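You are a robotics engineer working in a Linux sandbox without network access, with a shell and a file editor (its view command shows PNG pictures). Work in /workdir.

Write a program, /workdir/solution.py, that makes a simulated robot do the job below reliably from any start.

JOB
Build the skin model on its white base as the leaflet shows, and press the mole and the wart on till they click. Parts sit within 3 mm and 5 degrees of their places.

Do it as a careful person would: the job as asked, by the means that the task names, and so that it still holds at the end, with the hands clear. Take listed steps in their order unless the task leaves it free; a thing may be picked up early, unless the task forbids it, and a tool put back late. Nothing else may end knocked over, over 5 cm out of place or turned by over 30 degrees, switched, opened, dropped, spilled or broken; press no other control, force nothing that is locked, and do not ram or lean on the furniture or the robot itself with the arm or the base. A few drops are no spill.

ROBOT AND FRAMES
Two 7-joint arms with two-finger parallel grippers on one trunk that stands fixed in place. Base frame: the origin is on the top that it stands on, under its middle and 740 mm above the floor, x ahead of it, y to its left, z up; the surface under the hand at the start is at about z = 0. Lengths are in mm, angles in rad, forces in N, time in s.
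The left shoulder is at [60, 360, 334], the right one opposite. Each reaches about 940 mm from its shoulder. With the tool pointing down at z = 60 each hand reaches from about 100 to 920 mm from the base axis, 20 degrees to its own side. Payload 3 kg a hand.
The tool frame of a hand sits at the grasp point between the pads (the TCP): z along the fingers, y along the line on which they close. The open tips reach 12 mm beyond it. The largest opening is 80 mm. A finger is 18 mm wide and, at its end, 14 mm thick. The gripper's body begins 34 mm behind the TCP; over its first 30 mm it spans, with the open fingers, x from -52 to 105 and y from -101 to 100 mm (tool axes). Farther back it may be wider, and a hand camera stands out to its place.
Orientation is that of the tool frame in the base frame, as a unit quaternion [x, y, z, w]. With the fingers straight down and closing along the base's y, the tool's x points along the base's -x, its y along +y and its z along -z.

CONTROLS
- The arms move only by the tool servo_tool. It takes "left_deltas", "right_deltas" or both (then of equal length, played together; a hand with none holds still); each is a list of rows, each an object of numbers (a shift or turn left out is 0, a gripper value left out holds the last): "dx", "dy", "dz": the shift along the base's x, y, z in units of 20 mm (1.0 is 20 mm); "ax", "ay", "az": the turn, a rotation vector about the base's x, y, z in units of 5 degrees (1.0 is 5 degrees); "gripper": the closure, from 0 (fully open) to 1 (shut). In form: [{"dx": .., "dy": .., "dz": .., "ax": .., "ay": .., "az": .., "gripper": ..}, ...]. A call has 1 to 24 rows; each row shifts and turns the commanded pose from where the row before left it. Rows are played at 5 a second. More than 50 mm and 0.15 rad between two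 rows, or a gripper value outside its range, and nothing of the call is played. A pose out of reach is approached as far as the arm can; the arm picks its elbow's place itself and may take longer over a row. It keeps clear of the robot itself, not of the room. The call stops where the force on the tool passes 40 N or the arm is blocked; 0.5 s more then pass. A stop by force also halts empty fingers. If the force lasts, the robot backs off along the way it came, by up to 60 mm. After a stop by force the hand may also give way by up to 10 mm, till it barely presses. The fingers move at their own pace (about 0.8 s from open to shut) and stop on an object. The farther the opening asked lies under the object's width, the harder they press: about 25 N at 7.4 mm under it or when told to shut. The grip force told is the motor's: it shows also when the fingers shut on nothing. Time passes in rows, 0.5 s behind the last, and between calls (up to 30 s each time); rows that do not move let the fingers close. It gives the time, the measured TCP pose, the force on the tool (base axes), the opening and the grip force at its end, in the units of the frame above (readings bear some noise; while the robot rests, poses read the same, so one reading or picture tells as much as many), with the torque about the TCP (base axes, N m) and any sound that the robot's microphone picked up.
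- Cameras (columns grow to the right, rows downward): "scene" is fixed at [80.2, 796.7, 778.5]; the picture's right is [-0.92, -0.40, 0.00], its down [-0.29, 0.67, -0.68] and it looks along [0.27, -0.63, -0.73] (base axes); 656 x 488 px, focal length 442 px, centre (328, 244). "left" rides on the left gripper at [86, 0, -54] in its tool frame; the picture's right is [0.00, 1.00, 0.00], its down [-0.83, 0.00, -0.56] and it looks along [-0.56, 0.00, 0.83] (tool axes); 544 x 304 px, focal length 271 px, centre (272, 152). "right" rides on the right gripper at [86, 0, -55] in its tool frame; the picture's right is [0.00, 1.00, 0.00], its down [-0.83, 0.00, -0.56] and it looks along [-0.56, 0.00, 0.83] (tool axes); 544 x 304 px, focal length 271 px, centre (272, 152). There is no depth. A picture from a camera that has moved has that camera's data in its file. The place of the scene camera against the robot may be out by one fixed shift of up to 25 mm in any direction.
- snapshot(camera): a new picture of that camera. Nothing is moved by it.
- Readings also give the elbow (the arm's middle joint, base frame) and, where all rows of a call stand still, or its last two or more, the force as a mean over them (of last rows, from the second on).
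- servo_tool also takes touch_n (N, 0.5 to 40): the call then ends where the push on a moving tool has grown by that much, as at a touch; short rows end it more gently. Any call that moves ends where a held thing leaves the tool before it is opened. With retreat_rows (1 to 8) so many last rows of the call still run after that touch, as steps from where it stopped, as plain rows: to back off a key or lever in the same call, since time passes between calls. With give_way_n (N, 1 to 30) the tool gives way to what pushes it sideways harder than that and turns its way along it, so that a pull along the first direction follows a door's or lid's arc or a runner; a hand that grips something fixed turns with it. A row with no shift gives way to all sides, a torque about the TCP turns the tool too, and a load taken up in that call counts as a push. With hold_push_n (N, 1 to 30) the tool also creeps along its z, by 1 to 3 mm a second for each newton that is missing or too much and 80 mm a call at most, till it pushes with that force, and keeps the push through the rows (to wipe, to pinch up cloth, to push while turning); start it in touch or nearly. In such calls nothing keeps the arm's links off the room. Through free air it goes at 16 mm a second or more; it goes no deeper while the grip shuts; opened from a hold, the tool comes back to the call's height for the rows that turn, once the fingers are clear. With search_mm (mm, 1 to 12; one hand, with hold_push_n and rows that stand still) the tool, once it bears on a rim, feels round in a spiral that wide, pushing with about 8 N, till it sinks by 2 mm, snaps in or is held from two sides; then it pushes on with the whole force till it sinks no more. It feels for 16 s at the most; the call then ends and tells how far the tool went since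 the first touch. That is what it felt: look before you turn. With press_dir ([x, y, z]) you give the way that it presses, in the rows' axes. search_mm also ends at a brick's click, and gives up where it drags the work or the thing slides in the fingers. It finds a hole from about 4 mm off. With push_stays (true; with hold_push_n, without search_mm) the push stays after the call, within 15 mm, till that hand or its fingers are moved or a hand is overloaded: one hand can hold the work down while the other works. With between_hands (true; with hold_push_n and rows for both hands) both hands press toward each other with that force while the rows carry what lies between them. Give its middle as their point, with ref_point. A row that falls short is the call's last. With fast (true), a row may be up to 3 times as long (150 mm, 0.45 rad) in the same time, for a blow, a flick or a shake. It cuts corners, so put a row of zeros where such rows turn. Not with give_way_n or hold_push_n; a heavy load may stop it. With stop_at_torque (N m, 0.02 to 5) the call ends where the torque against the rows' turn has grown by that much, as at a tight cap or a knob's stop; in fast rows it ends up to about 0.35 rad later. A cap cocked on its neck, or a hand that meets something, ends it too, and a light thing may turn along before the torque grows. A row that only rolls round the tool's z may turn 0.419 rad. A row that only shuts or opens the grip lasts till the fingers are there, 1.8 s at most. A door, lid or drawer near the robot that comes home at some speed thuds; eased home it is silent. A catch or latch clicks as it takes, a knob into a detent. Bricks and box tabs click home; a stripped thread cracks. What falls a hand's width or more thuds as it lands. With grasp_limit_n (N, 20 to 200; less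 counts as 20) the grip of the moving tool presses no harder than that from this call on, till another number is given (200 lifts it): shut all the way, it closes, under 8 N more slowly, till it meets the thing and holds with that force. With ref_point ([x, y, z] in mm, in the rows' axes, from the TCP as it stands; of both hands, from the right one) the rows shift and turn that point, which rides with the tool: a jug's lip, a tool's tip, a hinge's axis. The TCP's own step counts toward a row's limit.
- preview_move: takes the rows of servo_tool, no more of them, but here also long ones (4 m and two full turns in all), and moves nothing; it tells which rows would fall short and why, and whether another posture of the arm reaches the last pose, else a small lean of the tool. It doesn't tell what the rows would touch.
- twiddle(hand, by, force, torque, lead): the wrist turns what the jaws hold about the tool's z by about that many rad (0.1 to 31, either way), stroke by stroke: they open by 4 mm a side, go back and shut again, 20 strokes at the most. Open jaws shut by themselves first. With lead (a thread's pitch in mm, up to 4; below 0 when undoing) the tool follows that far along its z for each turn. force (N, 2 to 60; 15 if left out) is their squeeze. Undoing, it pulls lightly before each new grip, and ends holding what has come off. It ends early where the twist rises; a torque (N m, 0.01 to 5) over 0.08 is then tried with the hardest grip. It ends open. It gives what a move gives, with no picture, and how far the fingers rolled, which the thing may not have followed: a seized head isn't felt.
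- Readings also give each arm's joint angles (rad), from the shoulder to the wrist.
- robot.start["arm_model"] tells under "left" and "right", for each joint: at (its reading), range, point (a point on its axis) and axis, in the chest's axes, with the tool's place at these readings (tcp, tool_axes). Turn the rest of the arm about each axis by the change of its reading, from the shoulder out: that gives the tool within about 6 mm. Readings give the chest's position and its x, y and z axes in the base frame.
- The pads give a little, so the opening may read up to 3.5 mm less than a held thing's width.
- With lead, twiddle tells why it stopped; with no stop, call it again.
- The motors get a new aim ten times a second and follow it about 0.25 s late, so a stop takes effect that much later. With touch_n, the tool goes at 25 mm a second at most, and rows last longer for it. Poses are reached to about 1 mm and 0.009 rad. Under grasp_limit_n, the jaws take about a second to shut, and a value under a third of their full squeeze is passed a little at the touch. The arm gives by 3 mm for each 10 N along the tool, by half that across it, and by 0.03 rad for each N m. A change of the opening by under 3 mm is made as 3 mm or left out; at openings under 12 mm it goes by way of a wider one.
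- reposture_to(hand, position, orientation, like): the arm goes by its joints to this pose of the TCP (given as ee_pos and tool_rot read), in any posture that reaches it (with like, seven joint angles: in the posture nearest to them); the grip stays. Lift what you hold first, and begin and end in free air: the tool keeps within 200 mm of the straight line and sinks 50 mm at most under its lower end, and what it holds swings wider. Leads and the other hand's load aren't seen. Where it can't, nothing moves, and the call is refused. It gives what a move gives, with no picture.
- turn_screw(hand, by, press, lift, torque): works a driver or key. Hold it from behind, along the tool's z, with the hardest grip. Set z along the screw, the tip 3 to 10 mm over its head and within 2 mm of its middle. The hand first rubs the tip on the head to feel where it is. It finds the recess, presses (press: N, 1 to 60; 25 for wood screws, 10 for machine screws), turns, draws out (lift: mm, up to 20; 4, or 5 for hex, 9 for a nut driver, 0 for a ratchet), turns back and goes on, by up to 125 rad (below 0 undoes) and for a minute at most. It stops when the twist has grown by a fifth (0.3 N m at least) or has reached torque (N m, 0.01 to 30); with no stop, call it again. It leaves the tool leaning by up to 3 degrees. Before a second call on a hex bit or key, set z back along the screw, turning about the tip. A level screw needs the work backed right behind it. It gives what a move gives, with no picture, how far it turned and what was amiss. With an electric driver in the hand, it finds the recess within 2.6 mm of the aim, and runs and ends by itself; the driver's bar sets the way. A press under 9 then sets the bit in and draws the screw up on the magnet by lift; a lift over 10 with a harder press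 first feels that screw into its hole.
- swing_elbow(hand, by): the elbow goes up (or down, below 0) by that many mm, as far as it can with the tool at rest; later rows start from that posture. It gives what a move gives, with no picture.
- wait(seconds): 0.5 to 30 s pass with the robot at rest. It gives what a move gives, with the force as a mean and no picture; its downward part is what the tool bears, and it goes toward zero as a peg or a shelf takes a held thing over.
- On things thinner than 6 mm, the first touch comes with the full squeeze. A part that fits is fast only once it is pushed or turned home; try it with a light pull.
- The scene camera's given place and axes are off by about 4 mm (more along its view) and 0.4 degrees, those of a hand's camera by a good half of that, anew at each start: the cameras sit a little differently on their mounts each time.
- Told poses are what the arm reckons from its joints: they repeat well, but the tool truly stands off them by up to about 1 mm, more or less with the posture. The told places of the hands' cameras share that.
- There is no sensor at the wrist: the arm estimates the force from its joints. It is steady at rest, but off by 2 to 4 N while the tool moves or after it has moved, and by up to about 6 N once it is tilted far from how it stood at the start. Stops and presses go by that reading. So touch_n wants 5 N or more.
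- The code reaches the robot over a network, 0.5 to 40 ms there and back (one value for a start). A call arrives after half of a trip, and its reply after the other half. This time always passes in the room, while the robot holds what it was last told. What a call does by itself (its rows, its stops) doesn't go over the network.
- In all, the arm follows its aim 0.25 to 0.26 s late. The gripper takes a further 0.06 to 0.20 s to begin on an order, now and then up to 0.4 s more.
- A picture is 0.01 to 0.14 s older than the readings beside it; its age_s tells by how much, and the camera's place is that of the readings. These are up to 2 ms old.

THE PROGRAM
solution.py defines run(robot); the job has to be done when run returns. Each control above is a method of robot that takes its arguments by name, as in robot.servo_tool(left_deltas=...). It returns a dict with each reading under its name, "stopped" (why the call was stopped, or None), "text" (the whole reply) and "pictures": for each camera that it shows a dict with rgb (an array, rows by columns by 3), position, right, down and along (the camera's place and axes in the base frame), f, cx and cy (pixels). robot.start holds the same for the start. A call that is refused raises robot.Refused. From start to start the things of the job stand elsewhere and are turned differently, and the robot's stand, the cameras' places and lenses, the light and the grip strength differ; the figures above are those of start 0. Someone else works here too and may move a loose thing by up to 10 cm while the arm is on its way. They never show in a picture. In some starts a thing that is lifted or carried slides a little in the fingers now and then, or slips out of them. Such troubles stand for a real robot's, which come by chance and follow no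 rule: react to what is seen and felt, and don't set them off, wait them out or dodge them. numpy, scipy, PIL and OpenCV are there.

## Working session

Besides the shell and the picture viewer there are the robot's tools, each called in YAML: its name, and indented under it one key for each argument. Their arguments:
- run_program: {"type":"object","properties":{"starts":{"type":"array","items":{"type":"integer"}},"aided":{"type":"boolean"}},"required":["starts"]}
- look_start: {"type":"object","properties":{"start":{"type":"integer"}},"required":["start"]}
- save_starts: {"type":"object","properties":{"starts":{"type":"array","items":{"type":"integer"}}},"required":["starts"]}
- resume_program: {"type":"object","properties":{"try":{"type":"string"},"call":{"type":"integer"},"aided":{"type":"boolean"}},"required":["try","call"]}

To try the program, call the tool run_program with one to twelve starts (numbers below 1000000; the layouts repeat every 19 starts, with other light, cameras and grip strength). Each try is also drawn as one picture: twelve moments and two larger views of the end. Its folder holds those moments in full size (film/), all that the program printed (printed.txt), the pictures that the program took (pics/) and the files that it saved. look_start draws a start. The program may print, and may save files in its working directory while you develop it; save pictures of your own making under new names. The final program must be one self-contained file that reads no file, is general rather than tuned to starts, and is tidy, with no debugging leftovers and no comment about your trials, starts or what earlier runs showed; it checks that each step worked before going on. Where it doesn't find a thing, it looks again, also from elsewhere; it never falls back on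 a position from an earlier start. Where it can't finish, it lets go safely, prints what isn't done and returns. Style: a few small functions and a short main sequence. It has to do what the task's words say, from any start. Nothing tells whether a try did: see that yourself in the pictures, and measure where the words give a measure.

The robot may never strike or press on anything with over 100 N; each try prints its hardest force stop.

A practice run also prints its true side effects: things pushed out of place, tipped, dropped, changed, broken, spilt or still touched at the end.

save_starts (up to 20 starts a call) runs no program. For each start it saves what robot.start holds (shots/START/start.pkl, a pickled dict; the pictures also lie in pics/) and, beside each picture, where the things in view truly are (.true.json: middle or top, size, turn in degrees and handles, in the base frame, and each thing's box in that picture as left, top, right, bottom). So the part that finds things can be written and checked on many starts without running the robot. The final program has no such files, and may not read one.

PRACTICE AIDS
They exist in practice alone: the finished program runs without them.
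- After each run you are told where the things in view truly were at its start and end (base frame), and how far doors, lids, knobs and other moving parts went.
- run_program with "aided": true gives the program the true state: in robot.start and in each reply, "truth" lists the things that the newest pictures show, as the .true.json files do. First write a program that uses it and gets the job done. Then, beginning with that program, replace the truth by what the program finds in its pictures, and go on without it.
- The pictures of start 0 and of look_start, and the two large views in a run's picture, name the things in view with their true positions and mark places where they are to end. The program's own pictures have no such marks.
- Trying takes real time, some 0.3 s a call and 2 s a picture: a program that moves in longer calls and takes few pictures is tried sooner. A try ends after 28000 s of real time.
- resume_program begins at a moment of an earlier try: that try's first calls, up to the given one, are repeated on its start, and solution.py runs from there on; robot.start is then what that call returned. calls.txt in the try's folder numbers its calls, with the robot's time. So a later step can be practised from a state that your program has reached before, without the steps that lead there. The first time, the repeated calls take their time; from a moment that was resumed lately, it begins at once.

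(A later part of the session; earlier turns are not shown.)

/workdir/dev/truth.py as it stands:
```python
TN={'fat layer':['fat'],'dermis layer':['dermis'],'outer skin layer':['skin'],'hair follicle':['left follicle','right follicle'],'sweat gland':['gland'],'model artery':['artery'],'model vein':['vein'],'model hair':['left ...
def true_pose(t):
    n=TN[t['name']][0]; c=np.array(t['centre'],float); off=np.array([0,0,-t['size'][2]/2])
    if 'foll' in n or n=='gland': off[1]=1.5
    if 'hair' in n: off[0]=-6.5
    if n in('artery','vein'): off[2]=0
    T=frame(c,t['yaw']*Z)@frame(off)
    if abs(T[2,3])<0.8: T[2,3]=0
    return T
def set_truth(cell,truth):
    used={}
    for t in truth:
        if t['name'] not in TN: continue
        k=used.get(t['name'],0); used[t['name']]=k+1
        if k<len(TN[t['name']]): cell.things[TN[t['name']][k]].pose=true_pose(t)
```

```bash
cd /workdir && wc -l src/*.py && cat dev/mk.sh && bash dev/mk.sh dev/truth.py dev/z_dbg.py && python -c "import ast;ast.parse(open('solution.py').read())" && cat src/a_geo.py src/b_parts.py
```

```text
  129 src/a_geo.py
  148 src/b_parts.py
   93 src/c_arm.py
  227 src/d_move.py
  182 src/e_see.py
  131 src/f_plan.py
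  143 src/g_find.py
  108 src/h_track.py
  185 src/i_job.py
 1346 total
#!/bin/bash
# usage: mk.sh extra files...
cd /workdir; cat src/[a-x]_*.py "$@" > solution.py; python -m py_compile solution.py && rm -rf __pycache__
"""Builds the skin model on its base: layers, vessels, blocks, hairs, mole and wart.

Lengths are in mm and angles in degrees, joint angles in rad. Poses are 4 x 4 matrices.
A part's frame has x to the right as seen from the label, y to the back and z up.
"""
from collections import namedtuple
from contextlib import suppress
from dataclasses import dataclass
from itertools import product

import cv2
import numpy as np
from numpy.linalg import inv, norm
from scipy.sparse.csgraph import dijkstra
from scipy.spatial.transform import Rotation

X, Y, Z = np.eye(3)
UPRIGHT, DOWN = np.eye(4), np.diag([-1.0, 1, -1, 1])


class Trouble(Exception):
    """A step did not go as it should."""


class Lost(Trouble):
    """A part is nowhere to be seen."""


class NoWay(Trouble):
    """An arm can't get to a posture without touching something."""


# ---------------------------------------------------------------- poses and shapes

def frame(at=(0, 0, 0), turn=(0, 0, 0)):
    pose = np.eye(4)
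    pose[:3, :3] = cv2.Rodrigues(np.radians(np.array(turn, float)))[0]
    pose[:3, 3] = at
    return pose


def aimed(at, heading, tilt=0):
    """A tool pose that points down, leaning by tilt, with its camera on the side opposite the heading."""
    return frame(at, heading * Z) @ frame(turn=tilt * Y) @ DOWN


def touching(tool, point):
    """The tool pose, shifted so that the lowest edge of the shut fingers lies on the point."""
    return frame(point - apply(tool, np.array([[-9 * np.clip(10 * tool[2, 0], -1, 1), 0, 12]]))[0]) @ tool


def raised(pose, by):
    return frame(by * Z) @ pose


def apply(pose, points):
    return points @ pose[..., :3, :3].swapaxes(-1, -2) + pose[..., None, :3, 3]


def change(start, end):
    """The shift and the rotation vector that lead from one pose to another."""
    turn = Rotation.from_matrix(end[:3, :3] @ start[:3, :3].T)
    return end[:3, 3] - start[:3, 3], turn.as_rotvec(degrees=True)


def unit(vectors):
    return vectors / np.maximum(norm(vectors, axis=-1, keepdims=True), 1e-9)


def grid(*axes):
    return np.array(list(product(*axes)), float)


def balls(radius, *axes):
    centres = grid(*axes)
    return np.c_[centres, np.full(len(centres), radius)]


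def dots(points):
    return np.pad(points, ((0, 0), (0, 1)))


def solid(low, high, pose=UPRIGHT):
    """A box, as the pose of its middle and its half size."""
    low, high = np.array(low, float), np.array(high, float)
    return pose @ frame((low + high) / 2), (high - low) / 2


def line(*corners, faces=(Z, Z)):
    """Samples of an edge. Each holds a point, the edge's direction and the normals of the two faces that meet there."""
    corners, rows = np.array(corners, float), []
    for start, end in zip(corners, corners[1:]):
        count = min(60, 1 + int(norm(end - start) / 1.5))
        rows += [(start + (end - start) * (i + 0.5) / count, unit(end - start), *faces) for i in range(count)]
    return np.array(rows)


def moved(pose, edges):
    return edges @ pose[:3, :3].T + np.outer([1, 0, 0, 0], pose[:3, 3])


def box(at, half):
    """Samples of a box's edges and faces. Those of a face have no direction."""
    rows = []
    for a, b, c in (X, Y, Z), (Y, Z, X), (Z, X, Y):
        rows += [line((i * b + j * c - a) * half, (i * b + j * c + a) * half, faces=(i * b, j * c)) for i, j in grid((-1, 1), (-1, 1))]
        steps = [np.linspace(-0.7, 0.7, 2 + int(half @ axis / 10)) for axis in (b, c)]
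        rows.append([((i * a + j * b + k * c) * half, 0 * a, i * a, i * a) for i, j, k in grid((-1, 1), *steps)])
    return moved(at, np.vstack(rows))


def ring(at, radius, face=Z, wall=False):
    """The edge of a hole in a face, or with wall the edge of a round body."""
    spokes = np.array([frame(turn=angle * Z)[:3, 0] for angle in range(0, 360, 12)])
    return np.array([(at + radius * spoke, np.cross(Z, spoke), face, spoke if wall else face) for spoke in spokes])


def tube(*spine):
    """Samples of a round body through rows of x, z and radius."""
    spine, rows = np.array(spine, float), []
    for start, end in zip(spine, spine[1:]):
        run, rise, widening = end - start
        count, lean = 1 + int(norm(end - start) / 2), frame(turn=np.degrees(np.arctan2(run, rise)) * Y)
        for x, z, radius in start + np.outer(np.arange(count) + 0.5, end - start) / count:
            points, _, _, spokes = ring(0, radius, wall=True).swapaxes(0, 1)
            normals = unit(spokes * np.hypot(run, rise) - widening * Z)
            rows.append(moved(frame((x, 0, z)) @ lean, np.stack([points, 0 * points, normals, normals], 1)))
    ends = [ring(0, spine[0, 2], -Z, True), ring(0, spine[-1, 2], Z, True)]
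    return np.vstack([*rows, moved(frame((spine[0, 0], 0, spine[0, 1])), ends[0]), moved(frame((spine[-1, 0], 0, spine[-1, 1])) @ lean, ends[1])])


# ---------------------------------------------------------------- the things

Grip = namedtuple('Grip', 'pose width cost drop kind')  # drop: how far above its place the part is let go, as the fingers can't follow it
TILTS = (0, 12, -12, 24, -23, 35, -33, 45)
FACES = (0 * X, 90 * Y, -90 * Y, 90 * X, -90 * X, 180 * X)


@dataclass(eq=False)
class Thing:
    name: str
    colours: str
    solids: list  # boxes that bound it
    shape: np.ndarray
    marks: np.ndarray = None  # inner edges, which tell its front from its back
    grips: list = ()
    place: np.ndarray = None  # its pose on the base
    travel: float = 20  # from how far above its place it goes straight down
    lift: float = 25
    stances: tuple = (0 * Z,)  # the ways it can rest on the table, the best first; given as turns, kept as poses
    turning: list = ()  # grips by which it can be turned from one stance to another
    seats: tuple = ()  # the places for it on the parts rest
    axis: np.ndarray = None  # it looks the same at any turn about this
    relief: np.ndarray = None  # points of another colour that stand out from its front
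    clicks: bool = False  # it has to be pressed on till it clicks
    pose: np.ndarray = None  # where it stands; None while it is held or missing
    near: np.ndarray = None  # the point where it was last known to be
    goal: np.ndarray = None  # the pose on the model to which it was last carried
    upset: bool = False  # it has fallen, so it may lie anyhow

    def __post_init__(self):
        self.hull = np.vstack([apply(at, grid(*[np.linspace(-h, h, 2 + min(9, int(h // 9))) for h in half])) for at, half in self.solids])
        points = np.vstack([self.hull, self.shape[:, 0]])
        self.stances = [raised(frame(turn=turn), -apply(frame(turn=turn), points)[:, 2].min()) for turn in self.stances]


def grips(points, headings, width, cost=0, tilts=TILTS, drop=0):
    return [(aimed(at, heading, tilt), width, cost + abs(tilt) / 15 + rank / 4, drop)
            for rank, at in enumerate(points) for heading in headings for tilt in tilts]


def edge_grips(low, high, turns):
    """Grips that slant over the edges of a box: over both top edges that lie along y, after each of these turns.

    A long box is taken 20 mm off its middle, where the dermis has a wall between its pockets.
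    """
    centre, holds = np.add(low, high) / 2, []
    for turn in (frame(centre, turn) for turn in turns):
        size = np.abs(np.subtract(high, low) @ turn[:3, :3])
        x, _, z = size / 2 - np.minimum(size - 18, np.maximum(8, size / 2 - 20))
        for side, flip, tilt in grid((1, -1), (0, 180), (0, 15, 27, 33, 38, 45, 52, 57, 63, 75, 90)):
            at = side * x * min(1, tilt / 27 + size[0] // 100), 0, z * min(1, (90 - tilt) / 27)
            holds.append((turn @ aimed(at, 0, side * tilt) @ frame(turn=flip * Z), size[1], 2 + abs(tilt - 45) / 30, 0))
    return holds


def alike(holds, turns=((UPRIGHT, 0),)):
    """The grips, repeated by each of the part's symmetries. Grips of one kind hold it alike."""
    return [Grip(turn @ pose, width, cost + extra, drop, pose.tobytes()) for pose, width, cost, drop in holds for turn, extra in turns]


def hole(at, radius, height):
    return np.vstack([ring((*at, height), radius), ring((*at, 0), radius, -Z)])


def layer(name, colour, level, height, features, xs, zs):
    body = solid((-80, -25, 0), (80, 25, height))
    marks = np.vstack([hole((x, 10), 3.5, height) for x in (-68, 68)] + features)
    holds = [hold for x in xs for hold in grips([(x, 0, z) for z in zs], (0, 180), 50, (x / 20) ** 2)]
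    return Thing(name, colour, [body], box(*body), marks, alike(holds), frame((0, 8, level)), 123 - level, stances=FACES,
                 turning=alike(edge_grips((-80, -25, 0), (80, 25, height), (0 * X, 180 * X, 90 * X, -90 * X))))


def vessel(name, colour, x):
    holds = grips([(0, 0, 7), (0, 0, 10)], [0], 50, tilts=[0], drop=7)
    holds += grips([(0, y, 9) for y in (0, 10, -10, 19, -19)], [90], 14, 3, drop=8)
    turns = [(frame(turn=flip * Z) @ frame(turn=roll * Y), abs(roll) / 15) for flip in (0, 180) for roll in TILTS]
    edges = moved(frame(turn=90 * X), tube((0, -25, 7), (0, 25, 7)))
    return Thing(name, colour, [solid((-6, -25, -6), (6, 25, 6))], edges, None, alike(holds, turns), frame((x, 8, 48)), 19,
                 seats=[frame((-66, 0, 20)), frame((-21, 0, 20))], axis=Y)


def block(name, colour, x, relief, marks=None):
    holds = grips([(0, 0, 35), (0, 0, 38)], (90, -90), 28.6, drop=13) + grips([(0, 0, 24)], (90, -90), 28.6, 1, drop=13)
    holds += grips([(0, -1.5, 22)], (0, 180), 19.5, 2, drop=13)
    body, turns = solid((-14.3, -8.25, 0), (14.3, 8.25, 34)), (0 * X, 180 * X, 90 * Z, 180 * unit(X + Y), 90 * X, -90 * X)
    return Thing(name, colour, [body, solid((-8, -11.5, 3), (8, -8, 33))], box(*body), marks, alike(holds), frame((x, -3.85, 58)), 41,
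                 stances=FACES, turning=alike(edge_grips((-14.3, -11.5, 0), (14.3, 8.25, 34), turns)), relief=np.insert(relief, 1, -10.2, 1))


def pinches(sides, tilts, zs):
    """Grips with the very tips on a hair that lies on one of its sides."""
    return [(frame(z * Z, 90 * side * X) @ aimed((0, 0, 10.4 + abs(tilt) / 7 - tilt ** 2 / 700), 90 * side, tilt) @ frame(turn=flip * Z), 7, 4 + abs(tilt) / 20, 10)
            for side, flip, tilt, z in grid(sides, (0, 180), tilts, zs)]


def hair(name, x):
    solids = [solid((-3.5, -3.2, 0), (4.5, 3.2, 70)), solid((-2, -3.2, 70), (10, 3.2, 84)), solid((4, -3, 84), (16.5, 3, 96))]
    edges = tube((0, 0, 1.4), (0, 3, 3.2), (0, 59, 3), (1.05, 69, 2.9), (2.95, 76, 2.8), (6, 83, 2.55), (9.7, 89, 2.3), (14.25, 94.8, 2.1))
    holds = grips([(4, 0, 77), (1, 0, 71), (0, 0, 66)], (0, 180), 7) + grips([(0, 0, 48)], range(0, 360, 20), 32, 1, (45, 55), drop=10)
    holds += pinches((1, -1), (0, 12, 24, 35), (38, 46, 54))
    turning = alike(pinches([1], (0, 25, -25, 45, -45), range(6, 67, 10)), [(frame(turn=roll * Z), 0) for roll in range(0, 360, 20)])
    stances = Rotation.from_euler('zx', grid((0, 180, 45, 90, 135), [90]), degrees=True).as_rotvec(degrees=True)
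    return Thing(name, 'brown black', solids, edges, None, alike(holds), frame((x, -3.85, 65)), 48, lift=48,
                 stances=stances, turning=turning, seats=[frame((32, 0, 8)), frame((76, 0, 8))])


def cap(name, colour, x):
    dome = [(0, 9.5 + 6.8 * np.sin(angle), 10.8 * np.cos(angle)) for angle in np.linspace(0, 1.4, 7)]
    holds = grips([(0, 0, 14), (0, 0, 17), (0, 0, 20)], [0], 22) + grips([(4, 0, 18)], [0], 22, 1, [55])
    turns = [(frame(turn=yaw * Z), 0) for yaw in range(0, 360, 15)]
    shape = np.vstack([tube((0, 0, 10.8), *dome)[:-30], ring(0, 7, -Z) * [[1], [0], [1], [1]]])
    return Thing(name, colour, [solid((-9, -9, 0), (9, 9, 16))], shape, ring(0, 3.3, -Z), alike(holds, turns),
                 frame((x, 18, 107)), 17, stances=(0 * Y, 90 * Y, 180 * Y), axis=Z, clicks=True,
                 turning=alike(edge_grips((-11, -11, 0), (11, 11, 16), (0 * Y, 180 * Y)), turns))


def the_storeys():
    """The parts in the leaflet's order, storey by storey."""
    grooves = [line((x, -25, 30), (x, 25, 30)) for x in (-27.5, -12.5, 12.5, 27.5)]
    pockets = [line((x - 14.9, -20.6, 44), (x - 14.9, -3.1, 44), (x + 14.9, -3.1, 44), (x + 14.9, -20.6, 44)) for x in (-40, 0, 40)]
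    pores = [hole((-40, -12), 4.3, 14), hole((40, -12), 4.3, 14), ring((0, -12, 14), 2)]
    follicle = np.vstack([grid((-6.5, 0, 6.5), (23, 26, 29)), grid((-2, 2), (6, 9, 12))]), ring(34 * Z, 4)
    gland = np.vstack([grid([0], (28, 30, 32)), grid((-4.5, 0, 4.5), (7, 9, 11, 13))])
    return [[layer('fat', 'yellow', 18, 30, grooves, (0, 8, -8, 20, -20, 36, -36, 60, -60), (26, 30))],
            [vessel('artery', 'red', -20), vessel('vein', 'blue', 20)],
            [layer('dermis', 'pink', 48, 44, pockets, (20, -20, 62, -62), (34, 42))],
            [block('left follicle', 'purple', -40, *follicle), block('gland', 'teal', 0, gland), block('right follicle', 'purple', 40, *follicle)],
            [layer('skin', 'orange beige', 92, 14, pores, (0, 20, -20, 40, -40, 60, -60), (14.5, 17.5, 20))],
            [hair('left hair', -40), hair('right hair', 40), cap('mole', 'brown', -68), cap('wart', 'beige', 68)]]


def the_fixtures():
    posts = [solid((x - 3, 15, 18), (x + 3, 21, 115)) for x in (-68, 68)]
    rods = np.vstack([moved(frame((x, 18, 0)), tube((0, 20, 3), (0, 110, 3))[:-60]) for x in (-68, 68)])
    label = line((-50, -40.8, 18), (50, -40.8, 18), (50, -29.3, 18), (-50, -29.3, 18), (-50, -40.8, 18))
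    tray, stand = solid((-85, -30, 0), (85, 30, 4)), solid((15, -12, 4), (85, 12, 32))
    cradles = [solid((x - 10, y - 3, 4), (x + 10, y + 3, 17)) for x, y in grid((-66, -21), (-19, 19))]
    slope = frame((0, -96, 0), 63 * X)
    sheet = box(*solid((-210, 0, -2), (210, 297, 0), slope))
    return [Thing('leaflet', 'white', [solid((-215, -5, -8), (215, 300, 5), slope), solid((-215, -20, 0), (215, 100, 150))],
                  sheet[(sheet[:, 0, 2] < 130)]),
            Thing('tub', 'teal', [solid((-45, -45, 0), (45, 45, 142))], tube((0, 122, 41), (0, 140, 41)), axis=Z),
            Thing('base', 'white', [solid((-105, -50, 0), (105, 50, 18))] + posts,
                  box(*solid((-104.6, -49.6, 0.4), (104.6, 49.6, 17.6))), np.vstack([rods, label])),
            Thing('rest', 'white', [tray, stand] + cradles, box(*tray), box(*stand)),
            Thing('wall', None, [solid((x, -1500, z), (1000, 1500, 1500)) for x, z in ((780, 0), (680, 510), (590, 600))], sheet[:0], pose=UPRIGHT)]
```

```bash
cd /workdir && cat src/i_job.py
```

```text
# ---------------------------------------------------------------- handling the parts

NUDGES = ((0, 0), (0, 0), (1.5, 0), (-1.5, 0), (0, 1.5), (0, -1.5), (2, 2), (-2, -2), (2, -2), (-2, 2))


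def grasp(way, part):
    arm, grip, before = way.arm, way.grip, inv(way.arm.pose) @ part.pose
    arm.fingers(0)
    if not 2.5 < arm.reading('finger_gap') < grip.width + 3:
        arm.fingers(grip.width + way.spread)
        raise Trouble(f'the fingers missed the {part.name}')
    arm.hold = arm.first_hold = frame((before - inv(grip.pose))[:3, 3] * (1, 0, 1)) @ inv(grip.pose)
    arm.load, part.pose = part, None
    arm.first_seen = seen_hold(arm)


def pick(way, part):
    arm, rise = way.arm, headroom(way.arm.cell, part, part.pose)
    arm.fingers(way.grip.width + way.spread)
    arm.travel(way.start)
    part.pose = confirm(arm, part)
    height = (part.pose @ way.grip.pose)[2, 3]
    try:
        arm.go(raised(part.pose @ way.grip.pose, rise))
        part.pose = confirm(arm, part)
        arm.settle(raised(part.pose @ way.grip.pose, rise))
        if not (arm.sink(height + 8, 3) and arm.sink(height, 1.5)):
            raise Trouble(f'something is in the way to the {part.name}')
        confirm(arm, part)
        arm.way_back = way._replace(target=part.pose, end=way.start, drop=0, final=False)
        grasp(way, part)
    finally:
        arm.leave(height + rise)


def lower(arm, seat, top, beyond):
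    """Feels its way down from top to a little beyond the seat; tells whether it got there."""
    for height, pace in (max(top - 12, seat + 4), 1), (seat + 4, 2.5), (seat - beyond, 0.5):
        if not arm.sink(height, pace):
            break
    return arm.pose[2, 3] < seat + 3.5


def bear_down(arm, force, depth):
    """Goes down by single mm till it clicks, or till the force or the depth is reached."""
    for _ in range(depth):
        if not arm.cell.clicked and arm.reading('force')[2] < force:
            arm.check(arm.shift(-Z, pace=0.5))


def press(arm):
    """Presses down till it clicks, as hard as a push fit may take, and eases off again."""
    bear_down(arm, 31, 14)
    arm.check(arm.shift(0.3 * max(0, arm.reading('force')[2]) * Z, pace=2))


def press_with_tips(arm, cap):
    apex = apply(cap.pose, cap.shape[:, 0])[:, 2].max() * Z + cap.pose[:3, 3] * (1, 1, 0)
    tool = touching(arm.pose, apex)
    arm.rise(tool[2, 3] + 8)
    arm.fingers(0)
    arm.settle(raised(tool, 8))
    arm.sink(tool[2, 3] - 3, 0.5, 8)
    press(arm)
    arm.rise(tool[2, 3] + 8)


def insert(way, part):
    """Brings the held part down to its target, a little to one side where it catches."""
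    arm, drop, rise = way.arm, way.drop, headroom(way.arm.cell, part, way.target)
    for x, y in NUDGES:
        arm.go(frame((x, y, rise)) @ way.target @ inv(arm.hold))
        check_hold(arm)
        tool = frame((x, y, 0)) @ way.target @ inv(arm.hold)
        arm.settle(raised(tool, rise))
        if lower(arm, tool[2, 3] + drop, tool[2, 3] + rise, -2 if way.final and part.clicks else 1.5 * (not drop)) or not (way.final or drop):
            return tool[2, 3] + rise
        arm.rise(tool[2, 3] + rise)
    arm.leave(0)
    raise Trouble(f'the {part.name} does not go in')


def put(way, part):
    arm, cell = way.arm, way.arm.cell
    part.goal = way.target if way.final else None
    arm.travel(way.end)
    cell.clicked = False
    top = insert(way, part)
    if way.final and part.clicks:
        press(arm)
    arm.fingers(way.grip.width + TO_LEAVE)
    arm.load, part.pose, part.upset = None, way.target, part.upset and not way.final
    if way.final and part.clicks and not cell.clicked:
        arm.rise(top)
        press_with_tips(arm, part)
    arm.leave(top)


def drag(cell, part):
    """Draws a part that no grip reaches into the open, with the shut fingers on top of it."""
    arm, posture, tool, shift = choose_drag(cell, part)
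    cell.clicked = False
    arm.fingers(0)
    arm.travel(posture)
    arm.settle(raised(tool, 25))
    arm.sink(tool[2, 3] + 3, 1.5)
    bear_down(arm, 9, 9)
    start, part.upset = arm.pose, True
    arm.shift(shift, pace=4, touch_n=18)
    part.pose = frame(change(start, arm.pose)[0] * (1, 1, 0)) @ part.pose
    arm.leave(tool[2, 3] + 25)


def let_go(arm):
    """Frees the hand: takes what it still holds back to where it came from, or else sets it down gently."""
    part = arm.load
    if part:
        arm.fingers(0)
    if part and arm.reading('finger_gap') > 2.5:
        try:
            return put(arm.way_back, part)
        except Trouble:
            height = arm.pose[2, 3]
            if arm.reading('finger_gap') > 2.5:
                arm.sink(0, 1.5)
                arm.fingers(arm.way_back.grip.width + TO_LEAVE)
                arm.leave(height)
    if part:
        arm.load, part.near, part.upset = None, arm.pose[:3, 3] * (1, 1, 0), True
        arm.rise(150)


def in_place(part, slack):
    """Whether the part was seen at its goal. The angles are known less well than the place, and are given some slack."""
    if part.goal is None or part.clicks:
        return False
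    shift, turn = change(part.goal, part.pose)
    if part.axis is not None:
        turn = np.degrees(np.cross(part.goal[:3, :3] @ part.axis, part.pose[:3, :3] @ part.axis))
    return norm(shift[:2]) < 3 and shift[2] < 3 and norm(turn) < 5 + slack and abs(turn[2]) < 3.5 + slack


def install(cell, part):
    """Looks where the part is and moves it on, till it is seen in its place."""
    for attempt in range(14):
        try:
            locate(cell, part)
            if in_place(part, 0.5 + attempt / 10):
                return
            way = choose(cell, part)
            if way is None:
                drag(cell, part)
                continue
            pick(way, part)
            put(way, part)
            if way.final and part.clicks and cell.clicked:
                return
        except Trouble as trouble:
            for arm in cell.arms:
                arm.setbacks += [arm.pose] * ('left the tool' not in str(trouble))
                let_go(arm)
            if isinstance(trouble, Lost):
                raise
            print(f'Once more, as {trouble}.')
    raise Trouble(f'the {part.name} could not be put in its place')


def run(robot):
    cell = Cell(robot)
    to_do = list(cell.parts)
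    try:
        survey(cell)
        for storey in cell.storeys:
            for part in storey:
                install(cell, part)
                to_do.remove(part)
            for part in storey[:-1]:
                if not part.clicks:
                    install(cell, part)
        for arm in cell.arms:
            arm.park()
    except Trouble as trouble:
        print(f"Stopped, as {trouble}. Not done: {', '.join(part.name for part in to_do) or 'the last check'}.")
```

run_program:
  starts: [9,11,13,16]
  aided: true

```text
start 9: the program ran to its end; ended at 1066 s after 708 calls; force stops 0; side effects: none; picture: runs/027_start9/film.png
truly, at the start (base frame, mm): fat layer middle [467.0, 120.0, 15.0], turned 93.0 degrees; dermis layer middle [195.0, -505.0, 22.0], turned 139.0 degrees; outer skin layer middle [135.0, -62.0, 7.0], turned 72.0 degrees; hair follicle middle [388.0, -342.0, 17.0], turned -88.0 degrees; hair follicle middle [531.0, -67.0, 17.0], turned 93.0 degrees; sweat gland middle [478.0, -253.0, 17.0], turned 108.0 degrees; model artery middle [323.0, -524.0, 20.0], turned -82.0 degrees; model vein middle [329.0, -569.0, 20.0], turned -82.0 degrees; model hair middle [342.0, -620.0, 56.0], turned -22.0 degrees; model hair middle [348.0, -664.0, 56.0], turned -22.0 degrees; model mole middle [486.0, -63.0, 8.0], turned -141.0 degrees; model wart middle [551.0, -554.0, 8.0], turned -14.0 degrees; model parts rest middle [331.0, -590.0, 16.0], turned -82.0 degrees; leaflet middle [692.0, -225.0, 133.0], turned -88.0 degrees; skin model base middle [276.0, -250.0, 58.0], turned -90.0 degrees
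truly, at the end (base frame, mm): fat layer middle [284.0, -250.0, 33.0], turned -90.0 degrees; dermis layer middle [284.0, -250.0, 70.0], turned -90.0 degrees; outer skin layer middle [284.0, -250.0, 99.0], turned -90.0 degrees; hair follicle middle [270.0, -209.0, 75.0], turned -90.0 degrees; hair follicle middle [271.0, -290.0, 75.0], turned -90.0 degrees; sweat gland middle [271.0, -249.0, 75.0], turned -90.0 degrees; model hair middle [271.0, -217.0, 114.0], turned -90.0 degrees; model hair middle [273.0, -297.0, 114.0], turned -91.0 degrees; model mole middle [294.0, -182.0, 115.0], turned 174.0 degrees; model wart middle [294.0, -318.0, 115.0], turned 1.0 degrees

start 11: the program ran to its end; ended at 992 s after 621 calls; force stops 0; side effects: none; picture: runs/027_start11/film.png
truly, at the start (base frame, mm): fat layer middle [264.0, 336.0, 15.0], turned 52.0 degrees; dermis layer middle [274.0, -172.0, 22.0], turned 14.0 degrees; outer skin layer middle [385.0, 312.0, 7.0], turned 92.0 degrees; hair follicle middle [383.0, -32.0, 17.0], turned 155.0 degrees; hair follicle middle [245.0, 205.0, 17.0], turned -10.0 degrees; sweat gland middle [393.0, 59.0, 17.0], turned -70.0 degrees; model artery middle [301.0, -301.0, 20.0], turned -53.0 degrees; model vein middle [328.0, -337.0, 20.0], turned -53.0 degrees; model hair middle [365.0, -376.0, 56.0], turned 7.0 degrees; model hair middle [391.0, -411.0, 56.0], turned 7.0 degrees; model mole middle [280.0, 461.0, 8.0], turned -5.0 degrees; model wart middle [176.0, -325.0, 8.0], turned 43.0 degrees; leaflet middle [576.0, 45.0, 133.0], turned -86.0 degrees; model wipes tub middle [749.0, -550.0, 70.0], turned -102.0 degrees; model parts rest middle [341.0, -354.0, 16.0], turned -53.0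 degrees
truly, at the end (base frame, mm): fat layer middle [284.0, 50.0, 33.0], turned -90.0 degrees; dermis layer middle [284.0, 50.0, 70.0], turned -90.0 degrees; outer skin layer middle [285.0, 50.0, 99.0], turned -90.0 degrees; hair follicle middle [271.0, 90.0, 75.0], turned -90.0 degrees; hair follicle middle [271.0, 10.0, 75.0], turned -90.0 degrees; sweat gland middle [271.0, 50.0, 75.0], turned -90.0 degrees; model hair middle [273.0, 82.0, 114.0], turned -89.0 degrees; model hair middle [272.0, 2.0, 114.0], turned -91.0 degrees; model mole middle [294.0, 118.0, 115.0], turned -20.0 degrees; model wart middle [294.0, -18.0, 115.0], turned 28.0 degrees
Once more, as the left follicle has moved.
Once more, as no hand gets at the right follicle.
Once more, as the left arm falls short.

start 13: the program ran to its end; ended at 1331 s after 858 calls; force stops 0; side effects: none; picture: runs/027_start13/film.png
truly, at the start (base frame, mm): fat layer middle [226.0, 235.0, 15.0], turned -18.0 degrees; dermis layer middle [217.0, -425.0, 22.0], turned -148.0 degrees; outer skin layer middle [292.0, 496.0, 7.0], turned -149.0 degrees; hair follicle middle [284.0, -208.0, 17.0], turned 110.0 degrees; hair follicle middle [278.0, 344.0, 17.0], turned -53.0 degrees; sweat gland middle [480.0, 3.0, 17.0], turned 142.0 degrees; model artery middle [387.0, -320.0, 20.0], turned -104.0 degrees; model vein middle [377.0, -364.0, 20.0], turned -104.0 degrees; model hair middle [370.0, -417.0, 56.0], turned -44.0 degrees; model hair middle [359.0, -460.0, 56.0], turned -44.0 degrees; model mole middle [375.0, 16.0, 8.0], turned -18.0 degrees; model wart middle [401.0, -267.0, 8.0], turned 7.0 degrees; leaflet middle [660.0, -35.0, 133.0], turned -86.0 degrees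; model parts rest middle [372.0, -385.0, 16.0], turned -104.0 degrees; skin model base middle [276.0, -50.0, 58.0], turned -90.0 degrees; model wipes tub middle [749.0, -650.0, 70.0], turned -102.0 degrees
truly, at the end (base frame, mm): fat layer middle [284.0, -50.0, 33.0], turned -90.0 degrees; dermis layer middle [284.0, -50.0, 70.0], turned -90.0 degrees; outer skin layer middle [284.0, -49.0, 99.0], turned -90.0 degrees; model artery middle [285.0, -30.0, 48.0], turned -90.0 degrees; model vein middle [284.0, -70.0, 48.0], turned 90.0 degrees; model hair middle [271.0, -97.0, 114.0], turned -90.0 degrees; model hair middle [272.0, -17.0, 114.0], turned -91.0 degrees; model mole middle [294.0, 18.0, 115.0], turned -94.0 degrees; model wart middle [294.0, -118.0, 115.0], turned 55.0 degrees
Once more, as no hand gets at the right follicle.
Once more, as the right hair does not go in.

start 16: the program ran to its end; ended at 1673 s after 1062 calls; force stops 0; side effects: none; picture: runs/027_start16/film.png
truly, at the start (base frame, mm): fat layer middle [400.0, 607.0, 15.0], turned 105.0 degrees; dermis layer middle [142.0, 62.0, 22.0], turned -125.0 degrees; outer skin layer middle [35.0, 553.0, 7.0], turned -111.0 degrees; hair follicle middle [123.0, -181.0, 17.0], turned -114.0 degrees; hair follicle middle [273.0, 538.0, 17.0], turned 32.0 degrees; sweat gland middle [371.0, 400.0, 17.0], turned 74.0 degrees; model artery middle [330.0, 65.0, 20.0], turned -86.0 degrees; model vein middle [333.0, 20.0, 20.0], turned -86.0 degrees; model hair middle [344.0, -33.0, 56.0], turned -25.0 degrees; model hair middle [347.0, -76.0, 56.0], turned -25.0 degrees; model mole middle [326.0, 604.0, 8.0], turned -22.0 degrees; model wart middle [315.0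, 181.0, 8.0], turned -154.0 degrees; skin model base middle [226.0, 300.0, 58.0], turned -90.0 degrees; leaflet middle [621.0, 297.0, 133.0], turned -79.0 degrees; model parts rest middle [335.0, -1.0, 16.0], turned -86.0 degrees
truly, at the end (base frame, mm): fat layer middle [235.0, 300.0, 33.0], turned -90.0 degrees; dermis layer middle [234.0, 300.0, 70.0], turned -90.0 degrees; outer skin layer middle [234.0, 299.0, 99.0], turned -90.0 degrees; model hair middle [222.0, 252.0, 114.0], turned -92.0 degrees; model hair middle [221.0, 331.0, 114.0], turned -87.0 degrees; model mole middle [244.0, 368.0, 115.0], turned -68.0 degrees; model wart middle [244.0, 232.0, 115.0], turned 177.0 degrees
Once more, as the fingers missed the artery.
Once more, as the left hair has moved.
```

```bash
cd /workdir && cat src/c_arm.py src/d_move.py
```

```text
# ---------------------------------------------------------------- the arms

PALM = np.vstack([balls(12, (-10, 0, 10), np.linspace(-91, 91, 13), [-46]), balls(25, [0], np.linspace(-80, 80, 7), [-75]),
                  balls(12, (-40, -28), (-8, 8), (-56, -72)), balls(7, [44], [0], [-90]), balls(7, [56], [0], [-86]),
                  balls(7, [68], [0], [-79]), balls(20, [93], [0], [-68]), balls(50, [0], [0], (-135, -170, -205, -245))])
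MAST = np.vstack([balls(50, [0], [0], (20, 55)), balls(17, (30, 47, 64), (-10, 10), [88]),
                  [(10 - 0.13 * z, 0, z, 32) for z in range(100, 900, 25)]])
STAND = np.vstack([balls(99, [0], [0], range(20, 150, 25)), balls(84, [0], [0], range(180, 340, 30)), balls(85, [-80], (-45, 45), [10])])


def hand_balls(gap):
    y = gap / 2 + 7
    return np.vstack([PALM, balls(7, (-3, 3), (-y, y), (5, -3, -11)), balls(11, [0], (-y - 5, y + 5), (-20, -30))])


def placed(poses, spheres):
    spheres = np.broadcast_to(spheres, (len(poses), *spheres.shape[-2:]))
    return np.concatenate([apply(poses, spheres[..., :3]), spheres[..., 3:]], 2)


def gaps_between(first, second):
    """The least gap between two sets of balls, for each of a batch of postures."""
    a, b = first[..., :3], second[..., :3]
    square = (a * a).sum(-1)[..., :, None] + (b * b).sum(-1)[..., None, :] - 2 * a @ b.swapaxes(-1, -2)
    return (np.sqrt(np.maximum(square, 0)) - first[..., :, None, 3] - second[..., None, :, 3]).min((-1, -2))


def gaps_to(thing, pose, spheres):
    """The least gap between a thing at this pose and a set of balls, for each of a batch."""
    outside = np.array([np.maximum(np.abs(apply(inv(pose @ at), spheres[..., :3])) - half, 0) for at, half in thing.solids])
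    return (np.sqrt(np.einsum('snki,snki->snk', outside, outside)) - spheres[..., 3]).min((0, 2))


class Chain:
    """The kinematics of one arm, for batches of postures."""

    def __init__(self, start, side):
        model, chest = start['arm_model'][side], np.array(start['chest position'])
        self.zero, (self.low, self.high) = np.array(model['at']), np.array(model['range']).T + [[0.06], [-0.06]]
        self.high[5] = 2.2  # beyond this the hand folds onto the forearm
        self.points, self.axes = model['point'] + chest, np.array(model['axis'])
        self.tool = frame(model['tcp'] + chest, Rotation.from_matrix(np.array(model['tool_axes']).T).as_rotvec(degrees=True))
        self.skews = np.cross(np.eye(3), self.axes[:, None] / norm(self.axes, axis=1)[:, None, None])
        self.stand, self.outward = STAND + [*self.points[0, :2], 0, 0], np.sign(self.points[0, 1])

    def forward(self, q):
        """The tool poses, and a point and the direction of each joint's axis."""
        pose = np.tile(np.eye(4), (len(q), 1, 1))
        points, axes = np.zeros((2, len(q), 7, 3))
        for i, (skew, angle) in enumerate(zip(self.skews, (q - self.zero).T[..., None, None])):
            turn = pose[:, :3, :3]
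            points[:, i], axes[:, i] = turn @ self.points[i] + pose[:, :3, 3], turn @ self.axes[i]
            pose[:, :3, :3] = turn @ (np.eye(3) + np.sin(angle) * skew + (1 - np.cos(angle)) * skew @ skew)
            pose[:, :3, 3] = points[:, i] - pose[:, :3, :3] @ self.points[i]
        return pose @ self.tool, points, axes

    def inverse(self, targets, q, rounds=25):
        """The postures near q that bring the tool to the targets, and whether they do."""
        for _ in range(rounds):
            tool, points, axes = self.forward(q)
            error = np.c_[(targets - tool)[:, :3, 3] / 300, np.cross(tool[:, :3, :3], targets[:, :3, :3], axis=1).sum(2) / 2]
            rates = np.concatenate([np.cross(axes, tool[:, None, :3, 3] - points) / 300, axes], 2)
            for _ in range(2):  # the second time without the joints that push against their ends
                step = (rates @ np.linalg.solve(rates.swapaxes(1, 2) @ rates + 1e-3 * np.eye(6), error[..., None]))[..., 0]
                rates[(q >= self.high) & (step > 0) | (q <= self.low) & (step < 0)] = 0
            q = np.clip(q + step / np.maximum(1, np.abs(step).max(1, keepdims=True) / 0.4), self.low, self.high)
        return q, (norm(error, axis=1) < 0.003) & (np.einsum('nij,nij->n', tool[:, :3, :3], targets[:, :3, :3]) > 2.9)

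    def seeds(self, targets, swings):
        """Rough postures for the targets, with the elbow swung sideways."""
        x, y = (targets[:, :2, 3] - self.points[0, :2]).T
        q = np.tile([0, 0.3, 0, 2.3, 0, 0.6, 0], (len(targets), 1))
        q[:, 0], q[:, 2] = np.arctan2(y, x) * self.axes[0, 2] - swings, swings
        tool, _, axes = self.forward(q)
        roll = np.arctan2((np.cross(tool[:, :3, 1], targets[:, :3, 1]) * axes[:, 6]).sum(1), (tool * targets)[:, :3, 1].sum(1))
        middle = (self.low[6] + self.high[6]) / 2
        q[:, 6] = (roll - middle + np.pi) % (2 * np.pi) - np.pi + middle
        return np.clip(q, self.low, self.high)

    def body(self, q, hand):
        """Balls round the shoulder, the upper arm with the forearm, and the wrist with the hand."""
        tool, points, axes = self.forward(q)

        def along(start, way, steps, radius):
            centres = start[:, None] + way[:, None] * np.array(steps)[:, None]
            return np.concatenate([centres, np.full((*centres.shape[:2], 1), radius)], 2)
        shoulder, upper, elbow, wrist = points[:, 1:5].swapaxes(0, 1)
        inward = -self.outward * axes[:, 5]
        links = [along(shoulder, upper - shoulder, (0.4, 0.7, 1), 66), along(elbow, axes[:, 3], (-50, 0, 50), 66),
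                 along(elbow, wrist - elbow, (0.2, 0.4, 0.6), 72), along(wrist + 80 * inward, elbow - wrist, (0.12, 0.24, 0.36), 50)]
        return (along(shoulder, axes[:, 1], (-74, -25, 25, 74), 55), np.concatenate(links, 1),
                np.concatenate([along(wrist, inward, (0, 38, 76), 55), placed(tool, hand)], 1))

class Arm(Chain):
    """One arm: plans ways that keep clear of all that is known, and moves along them."""

    SWINGS = (0, 0.7, -0.7, 1.3, -1.3)
    parked = np.array([0.3, -0.7, 0, 1.6, 0, 1, 0])  # folded over its own shoulder, whose narrow side faces the table

    def __init__(self, cell, side):
        super().__init__(cell.robot.start, side)
        self.cell, self.side = cell, side
        self.load = self.hold = None  # the thing in the fingers, and its pose in the tool frame
        self.first_hold = self.first_seen = None  # that pose when it was taken: as reckoned, and as the camera showed it
        self.way_back = None  # to where the load was taken from
        self.base = None  # the pose of the model's base, as this arm measures it
        self.lens = inv(self.pose) @ camera_pose(cell.now['pictures'][side])
        self.mount = UPRIGHT  # how the camera sits off its told pose
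        self.setbacks = []  # tool poses at which a step went wrong

    def reading(self, name):
        return np.array(self.cell.now[f'{self.side}_{name}'])

    @property
    def joints(self):
        return self.reading('joint angles')

    @property
    def pose(self):
        return frame(self.reading('ee_pos'), Rotation.from_quat(self.reading('tool_rot')).as_rotvec(degrees=True))

    @property
    def other(self):
        return next(arm for arm in self.cell.arms if arm is not self)

    def outline(self):
        hand = hand_balls(self.reading('finger_gap'))
        if self.load:
            hand = np.vstack([hand, dots(apply(self.hold, self.load.hull))])
        return hand

    def room(self, q, hand, other_q, elsewhere={}, floor=0):
        """The clearance of each posture, with the other arm at other_q."""
        shoulder, links, wrist = self.body(q, hand)
        fixed = np.concatenate(self.other.body(other_q[None], hand_balls(80)[::6]), 1)[0] + [0, 0, 0, 25]
        moving = np.concatenate([links, wrist], 1)
        return np.min([gaps_between(wrist, self.stand), gaps_between(wrist, shoulder) - 22, gaps_between(moving, np.vstack([self.other.stand, fixed])),
                       self.cell.room(moving, elsewhere), (wrist[..., 2] - wrist[..., 3]).min(1) - max(floor, self.cell.floor)], 0)

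    def reach(self, lane, hands, elsewhere={}, need=1.5):
        """For each way through the poses of lane, the best posture at its last pose and its cost; inf where none is clear."""
        count = len(lane[0])
        which, hands = np.arange(count), np.broadcast_to(hands, (count, *hands.shape[-2:]))
        for poses in lane:
            which = which[self.cell.room(placed(poses[which], hands[which]), elsewhere) > need]
        swings = np.r_[self.SWINGS, np.full(self.cell.effort, np.nan)]
        q, which = np.tile(swings, len(which)), np.repeat(which, len(swings))
        q, cost = self.seeds(lane[0][which], q), np.zeros(len(which))
        q = np.where(np.isnan(q[:, :1]), self.cell.random.uniform(self.low, self.high, q.shape), q)
        for poses in lane:
            q, good = self.inverse(poses[which], q, 20 + self.cell.effort if poses is lane[0] else 6)
            q, which, cost = q[good], which[good], cost[good]
            room = self.room(q, hands[which], self.other.parked, elsewhere)
            strain = np.maximum(0, 0.25 - np.minimum(q - self.low, self.high - q)).sum(1)
            cost = np.maximum(cost, 6 / np.clip(room, 1.5, 30) + 5 * strain + 0.5 * np.abs(q[:, 2]) + 0.3 * np.abs(q[:, 4]))
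            q, which, cost = q[room > need], which[room > need], cost[room > need]
        cost = cost + 0.1 * np.abs(q - self.joints).sum(1)
        for setback in self.setbacks:
            cost += 3 * (norm((lane[-1][which] - setback) / [1, 1, 1, 200], axis=(1, 2)) < 0.8)
        best, costs, order = np.zeros((count, 7)), np.full(count, np.inf), np.argsort(-cost)
        best[which[order]], costs[which[order]] = q[order], cost[order]
        return best, costs

    def route(self, goal, tries=4):
        """Postures from here to the goal, with a clear straight line in joint space from each to the next."""
        hand, ends = self.outline(), np.array([self.joints, goal])
        slack = self.room(ends, hand, self.other.joints, floor=30) - 2

        def clear(q):
            return self.room(q, hand, self.other.joints, floor=30) > np.minimum(20, (slack + 80 * norm(q[:, None] - ends, axis=2)).min(1))
        line = np.linspace(*ends, 5)
        lifted = [self.inverse(raised(self.forward(line)[0], by), line, 8)[0] for by in (50, 120, 220)]
        scatter = np.clip(self.cell.random.normal(np.repeat(lifted[1], 10, 0), 0.45), self.low, self.high)
        nodes = np.vstack([*lifted, scatter])
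        nodes = np.vstack([ends, nodes[clear(nodes)]])
        lengths, checked = norm((nodes[:, None] - nodes) * [3, 3, 2, 2, 1, 1, 0.5], axis=2) + 0.3, set()
        for _ in range(300):
            before, path = dijkstra(lengths, indices=1, return_predecessors=True)[1], [0]
            while path[-1] not in (1, -9999):
                path.append(before[path[-1]])
            if path[-1] != 1:
                break
            for a, b in zip(path, path[1:]):
                steps = 2 + int(norm((nodes[a] - nodes[b]) * [3, 3, 2, 2, 1, 1, 0.5]) / 0.07)
                if (a, b) not in checked and not clear(np.linspace(nodes[a], nodes[b], steps)).all():
                    lengths[a, b] = lengths[b, a] = 0
                    break
                checked.add((a, b))
            else:
                return nodes[path]
        if not tries:
            self.setbacks.append(self.forward(goal[None])[0][0])
            raise NoWay(f'the {self.side} arm has no clear way')
        return self.route(goal, tries - 1)

    def travel(self, goal):
        if goal is not self.parked:
            self.other.park()
        way = self.route(goal)
        for start, end in zip(way, way[1:]):
            stops = np.linspace(start, end, 2 + int(np.abs(end - start)[:6].max() / 0.7))
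            for here, there in zip(stops, stops[1:]):
                self.swing(here, there)

    def swing(self, start, end):
        """Goes by the joints, or along the same tool poses where the robot refuses that."""
        poses = self.forward(np.linspace(start, end, 24))[0]
        try:
            self.check(self.cell.call('reposture_to', hand=self.side, position=poses[-1, :3, 3].tolist(), like=end.tolist(),
                                      orientation=Rotation.from_matrix(poses[-1, :3, :3]).as_quat().tolist()))
        except self.cell.robot.Refused:
            for pose in poses[[5, 11, 17, 23]]:
                self.go(pose, 25)

    def check(self, reply):
        if reply['stopped']:
            raise Trouble(f"the {self.side} arm stopped: {reply['stopped']}")

    def servo(self, rows, **options):
        return self.cell.call('servo_tool', **{f'{self.side}_deltas': rows}, **options)

    def shift(self, by, turn=(0, 0, 0), pace=12, **options):
        """Moves in a straight line, by pace mm a row. Returns the last reply."""
        count = 1 + int(max(norm(by) / pace, norm(turn) / 4))
        row = dict(zip(('dx', 'dy', 'dz', 'ax', 'ay', 'az'), (np.r_[np.divide(by, 20), np.divide(turn, 5)] / count).tolist()))
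        for done in range(0, count, 24):
            reply = self.servo([row] * min(24, count - done), **options)
            if reply['stopped']:
                break
        return reply

    def go(self, target, pace=12):
        self.check(self.shift(*change(self.pose, target), pace))
        if norm(change(self.pose, target)[0]) > 6:
            raise Trouble(f'the {self.side} arm falls short')

    def settle(self, target):
        """Goes to the target as closely as the joints allow."""
        self.go(target)
        for _ in range(2):
            shift, turn = change(self.pose, target)
            if norm(shift[:2]) > 0.5 or norm(turn) > 0.4:
                self.check(self.shift(shift, turn))

    def sink(self, height, pace, touch=13):
        """Feels its way straight down to a height; tells whether nothing was in the way."""
        for _ in range(6):
            before = self.pose[2, 3]
            if before < height + 0.8 or not self.shift((height - before) * Z, pace=pace, touch_n=touch)['stopped']:
                return True
            if self.pose[2, 3] > before - 0.5:
                break
        return False

    def rise(self, height):
        if height > self.pose[2, 3] + 1:
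            self.check(self.shift((height - self.pose[2, 3]) * Z, pace=4))

    def leave(self, height):
        """Goes straight up to a height and then back along the fingers."""
        self.rise(height)
        self.check(self.shift(-55 * self.pose[:3, 2]))

    def fingers(self, gap):
        self.servo([{'gripper': float(np.clip(1 - gap / 80, 0, 1))}, {}])

    def look(self):
        return View(self, self.cell.call('snapshot', camera=self.side)['pictures'][self.side])

    def park(self):
        if np.abs(self.parked - self.joints).max() > 0.15:
            self.travel(self.parked)


class Cell:
    """The robot, its latest readings and all that is known of the table."""

    def __init__(self, robot):
        self.robot, self.now = robot, dict(robot.start)
        self.arms = [Arm(self, 'left'), Arm(self, 'right')]
        self.storeys = the_storeys()
        self.parts = sum(self.storeys, [])
        for part in self.parts:
            part.grips, part.turning = ([grip for grip in grips if gaps_to(part, inv(grip.pose), hand_balls(grip.width + 7)[None]) > 1.5]
                                        for grips in (part.grips, part.turning))
        self.things = {thing.name: thing for thing in self.parts + the_fixtures()}
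        self.floor = 0  # the hands stay above this height while the table is not known
        self.effort = 0  # how many random postures are tried beside the usual ones
        self.clicked = False
        self.random = np.random.default_rng(0)

    def room(self, spheres, elsewhere={}):
        """How far each batch of balls is from the table and all on it. elsewhere gives other poses for things, or None."""
        gaps = [(spheres[..., 2] - spheres[..., 3]).min(1), gaps_between(spheres, MAST)]
        for thing in self.things.values():
            pose = elsewhere.get(thing, thing.pose)
            gaps += [] if pose is None else [gaps_to(thing, pose, spheres)]
        return np.min(gaps, 0)

    def boxes(self, but=None):
        return [(thing.pose @ at, half) for thing in self.things.values() if thing.pose is not None and thing is not but for at, half in thing.solids]

    def call(self, control, **arguments):
        reply = getattr(self.robot, control)(**arguments)
        self.now.update(reply)
        heard = str(reply.get('heard'))
        self.clicked = 'pop' not in heard and (self.clicked or 'snap' in heard or 'click' in heard)
        return reply


def lane(poses, rise, drops=0):
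    """The tool poses on the way out from grips: straight up, then back along the fingers."""
    low, top = poses + np.multiply.outer(drops, frame(Z) - UPRIGHT), raised(poses, rise)
    return [low, (low + top) / 2, top, top @ frame(-55 * Z)]
```

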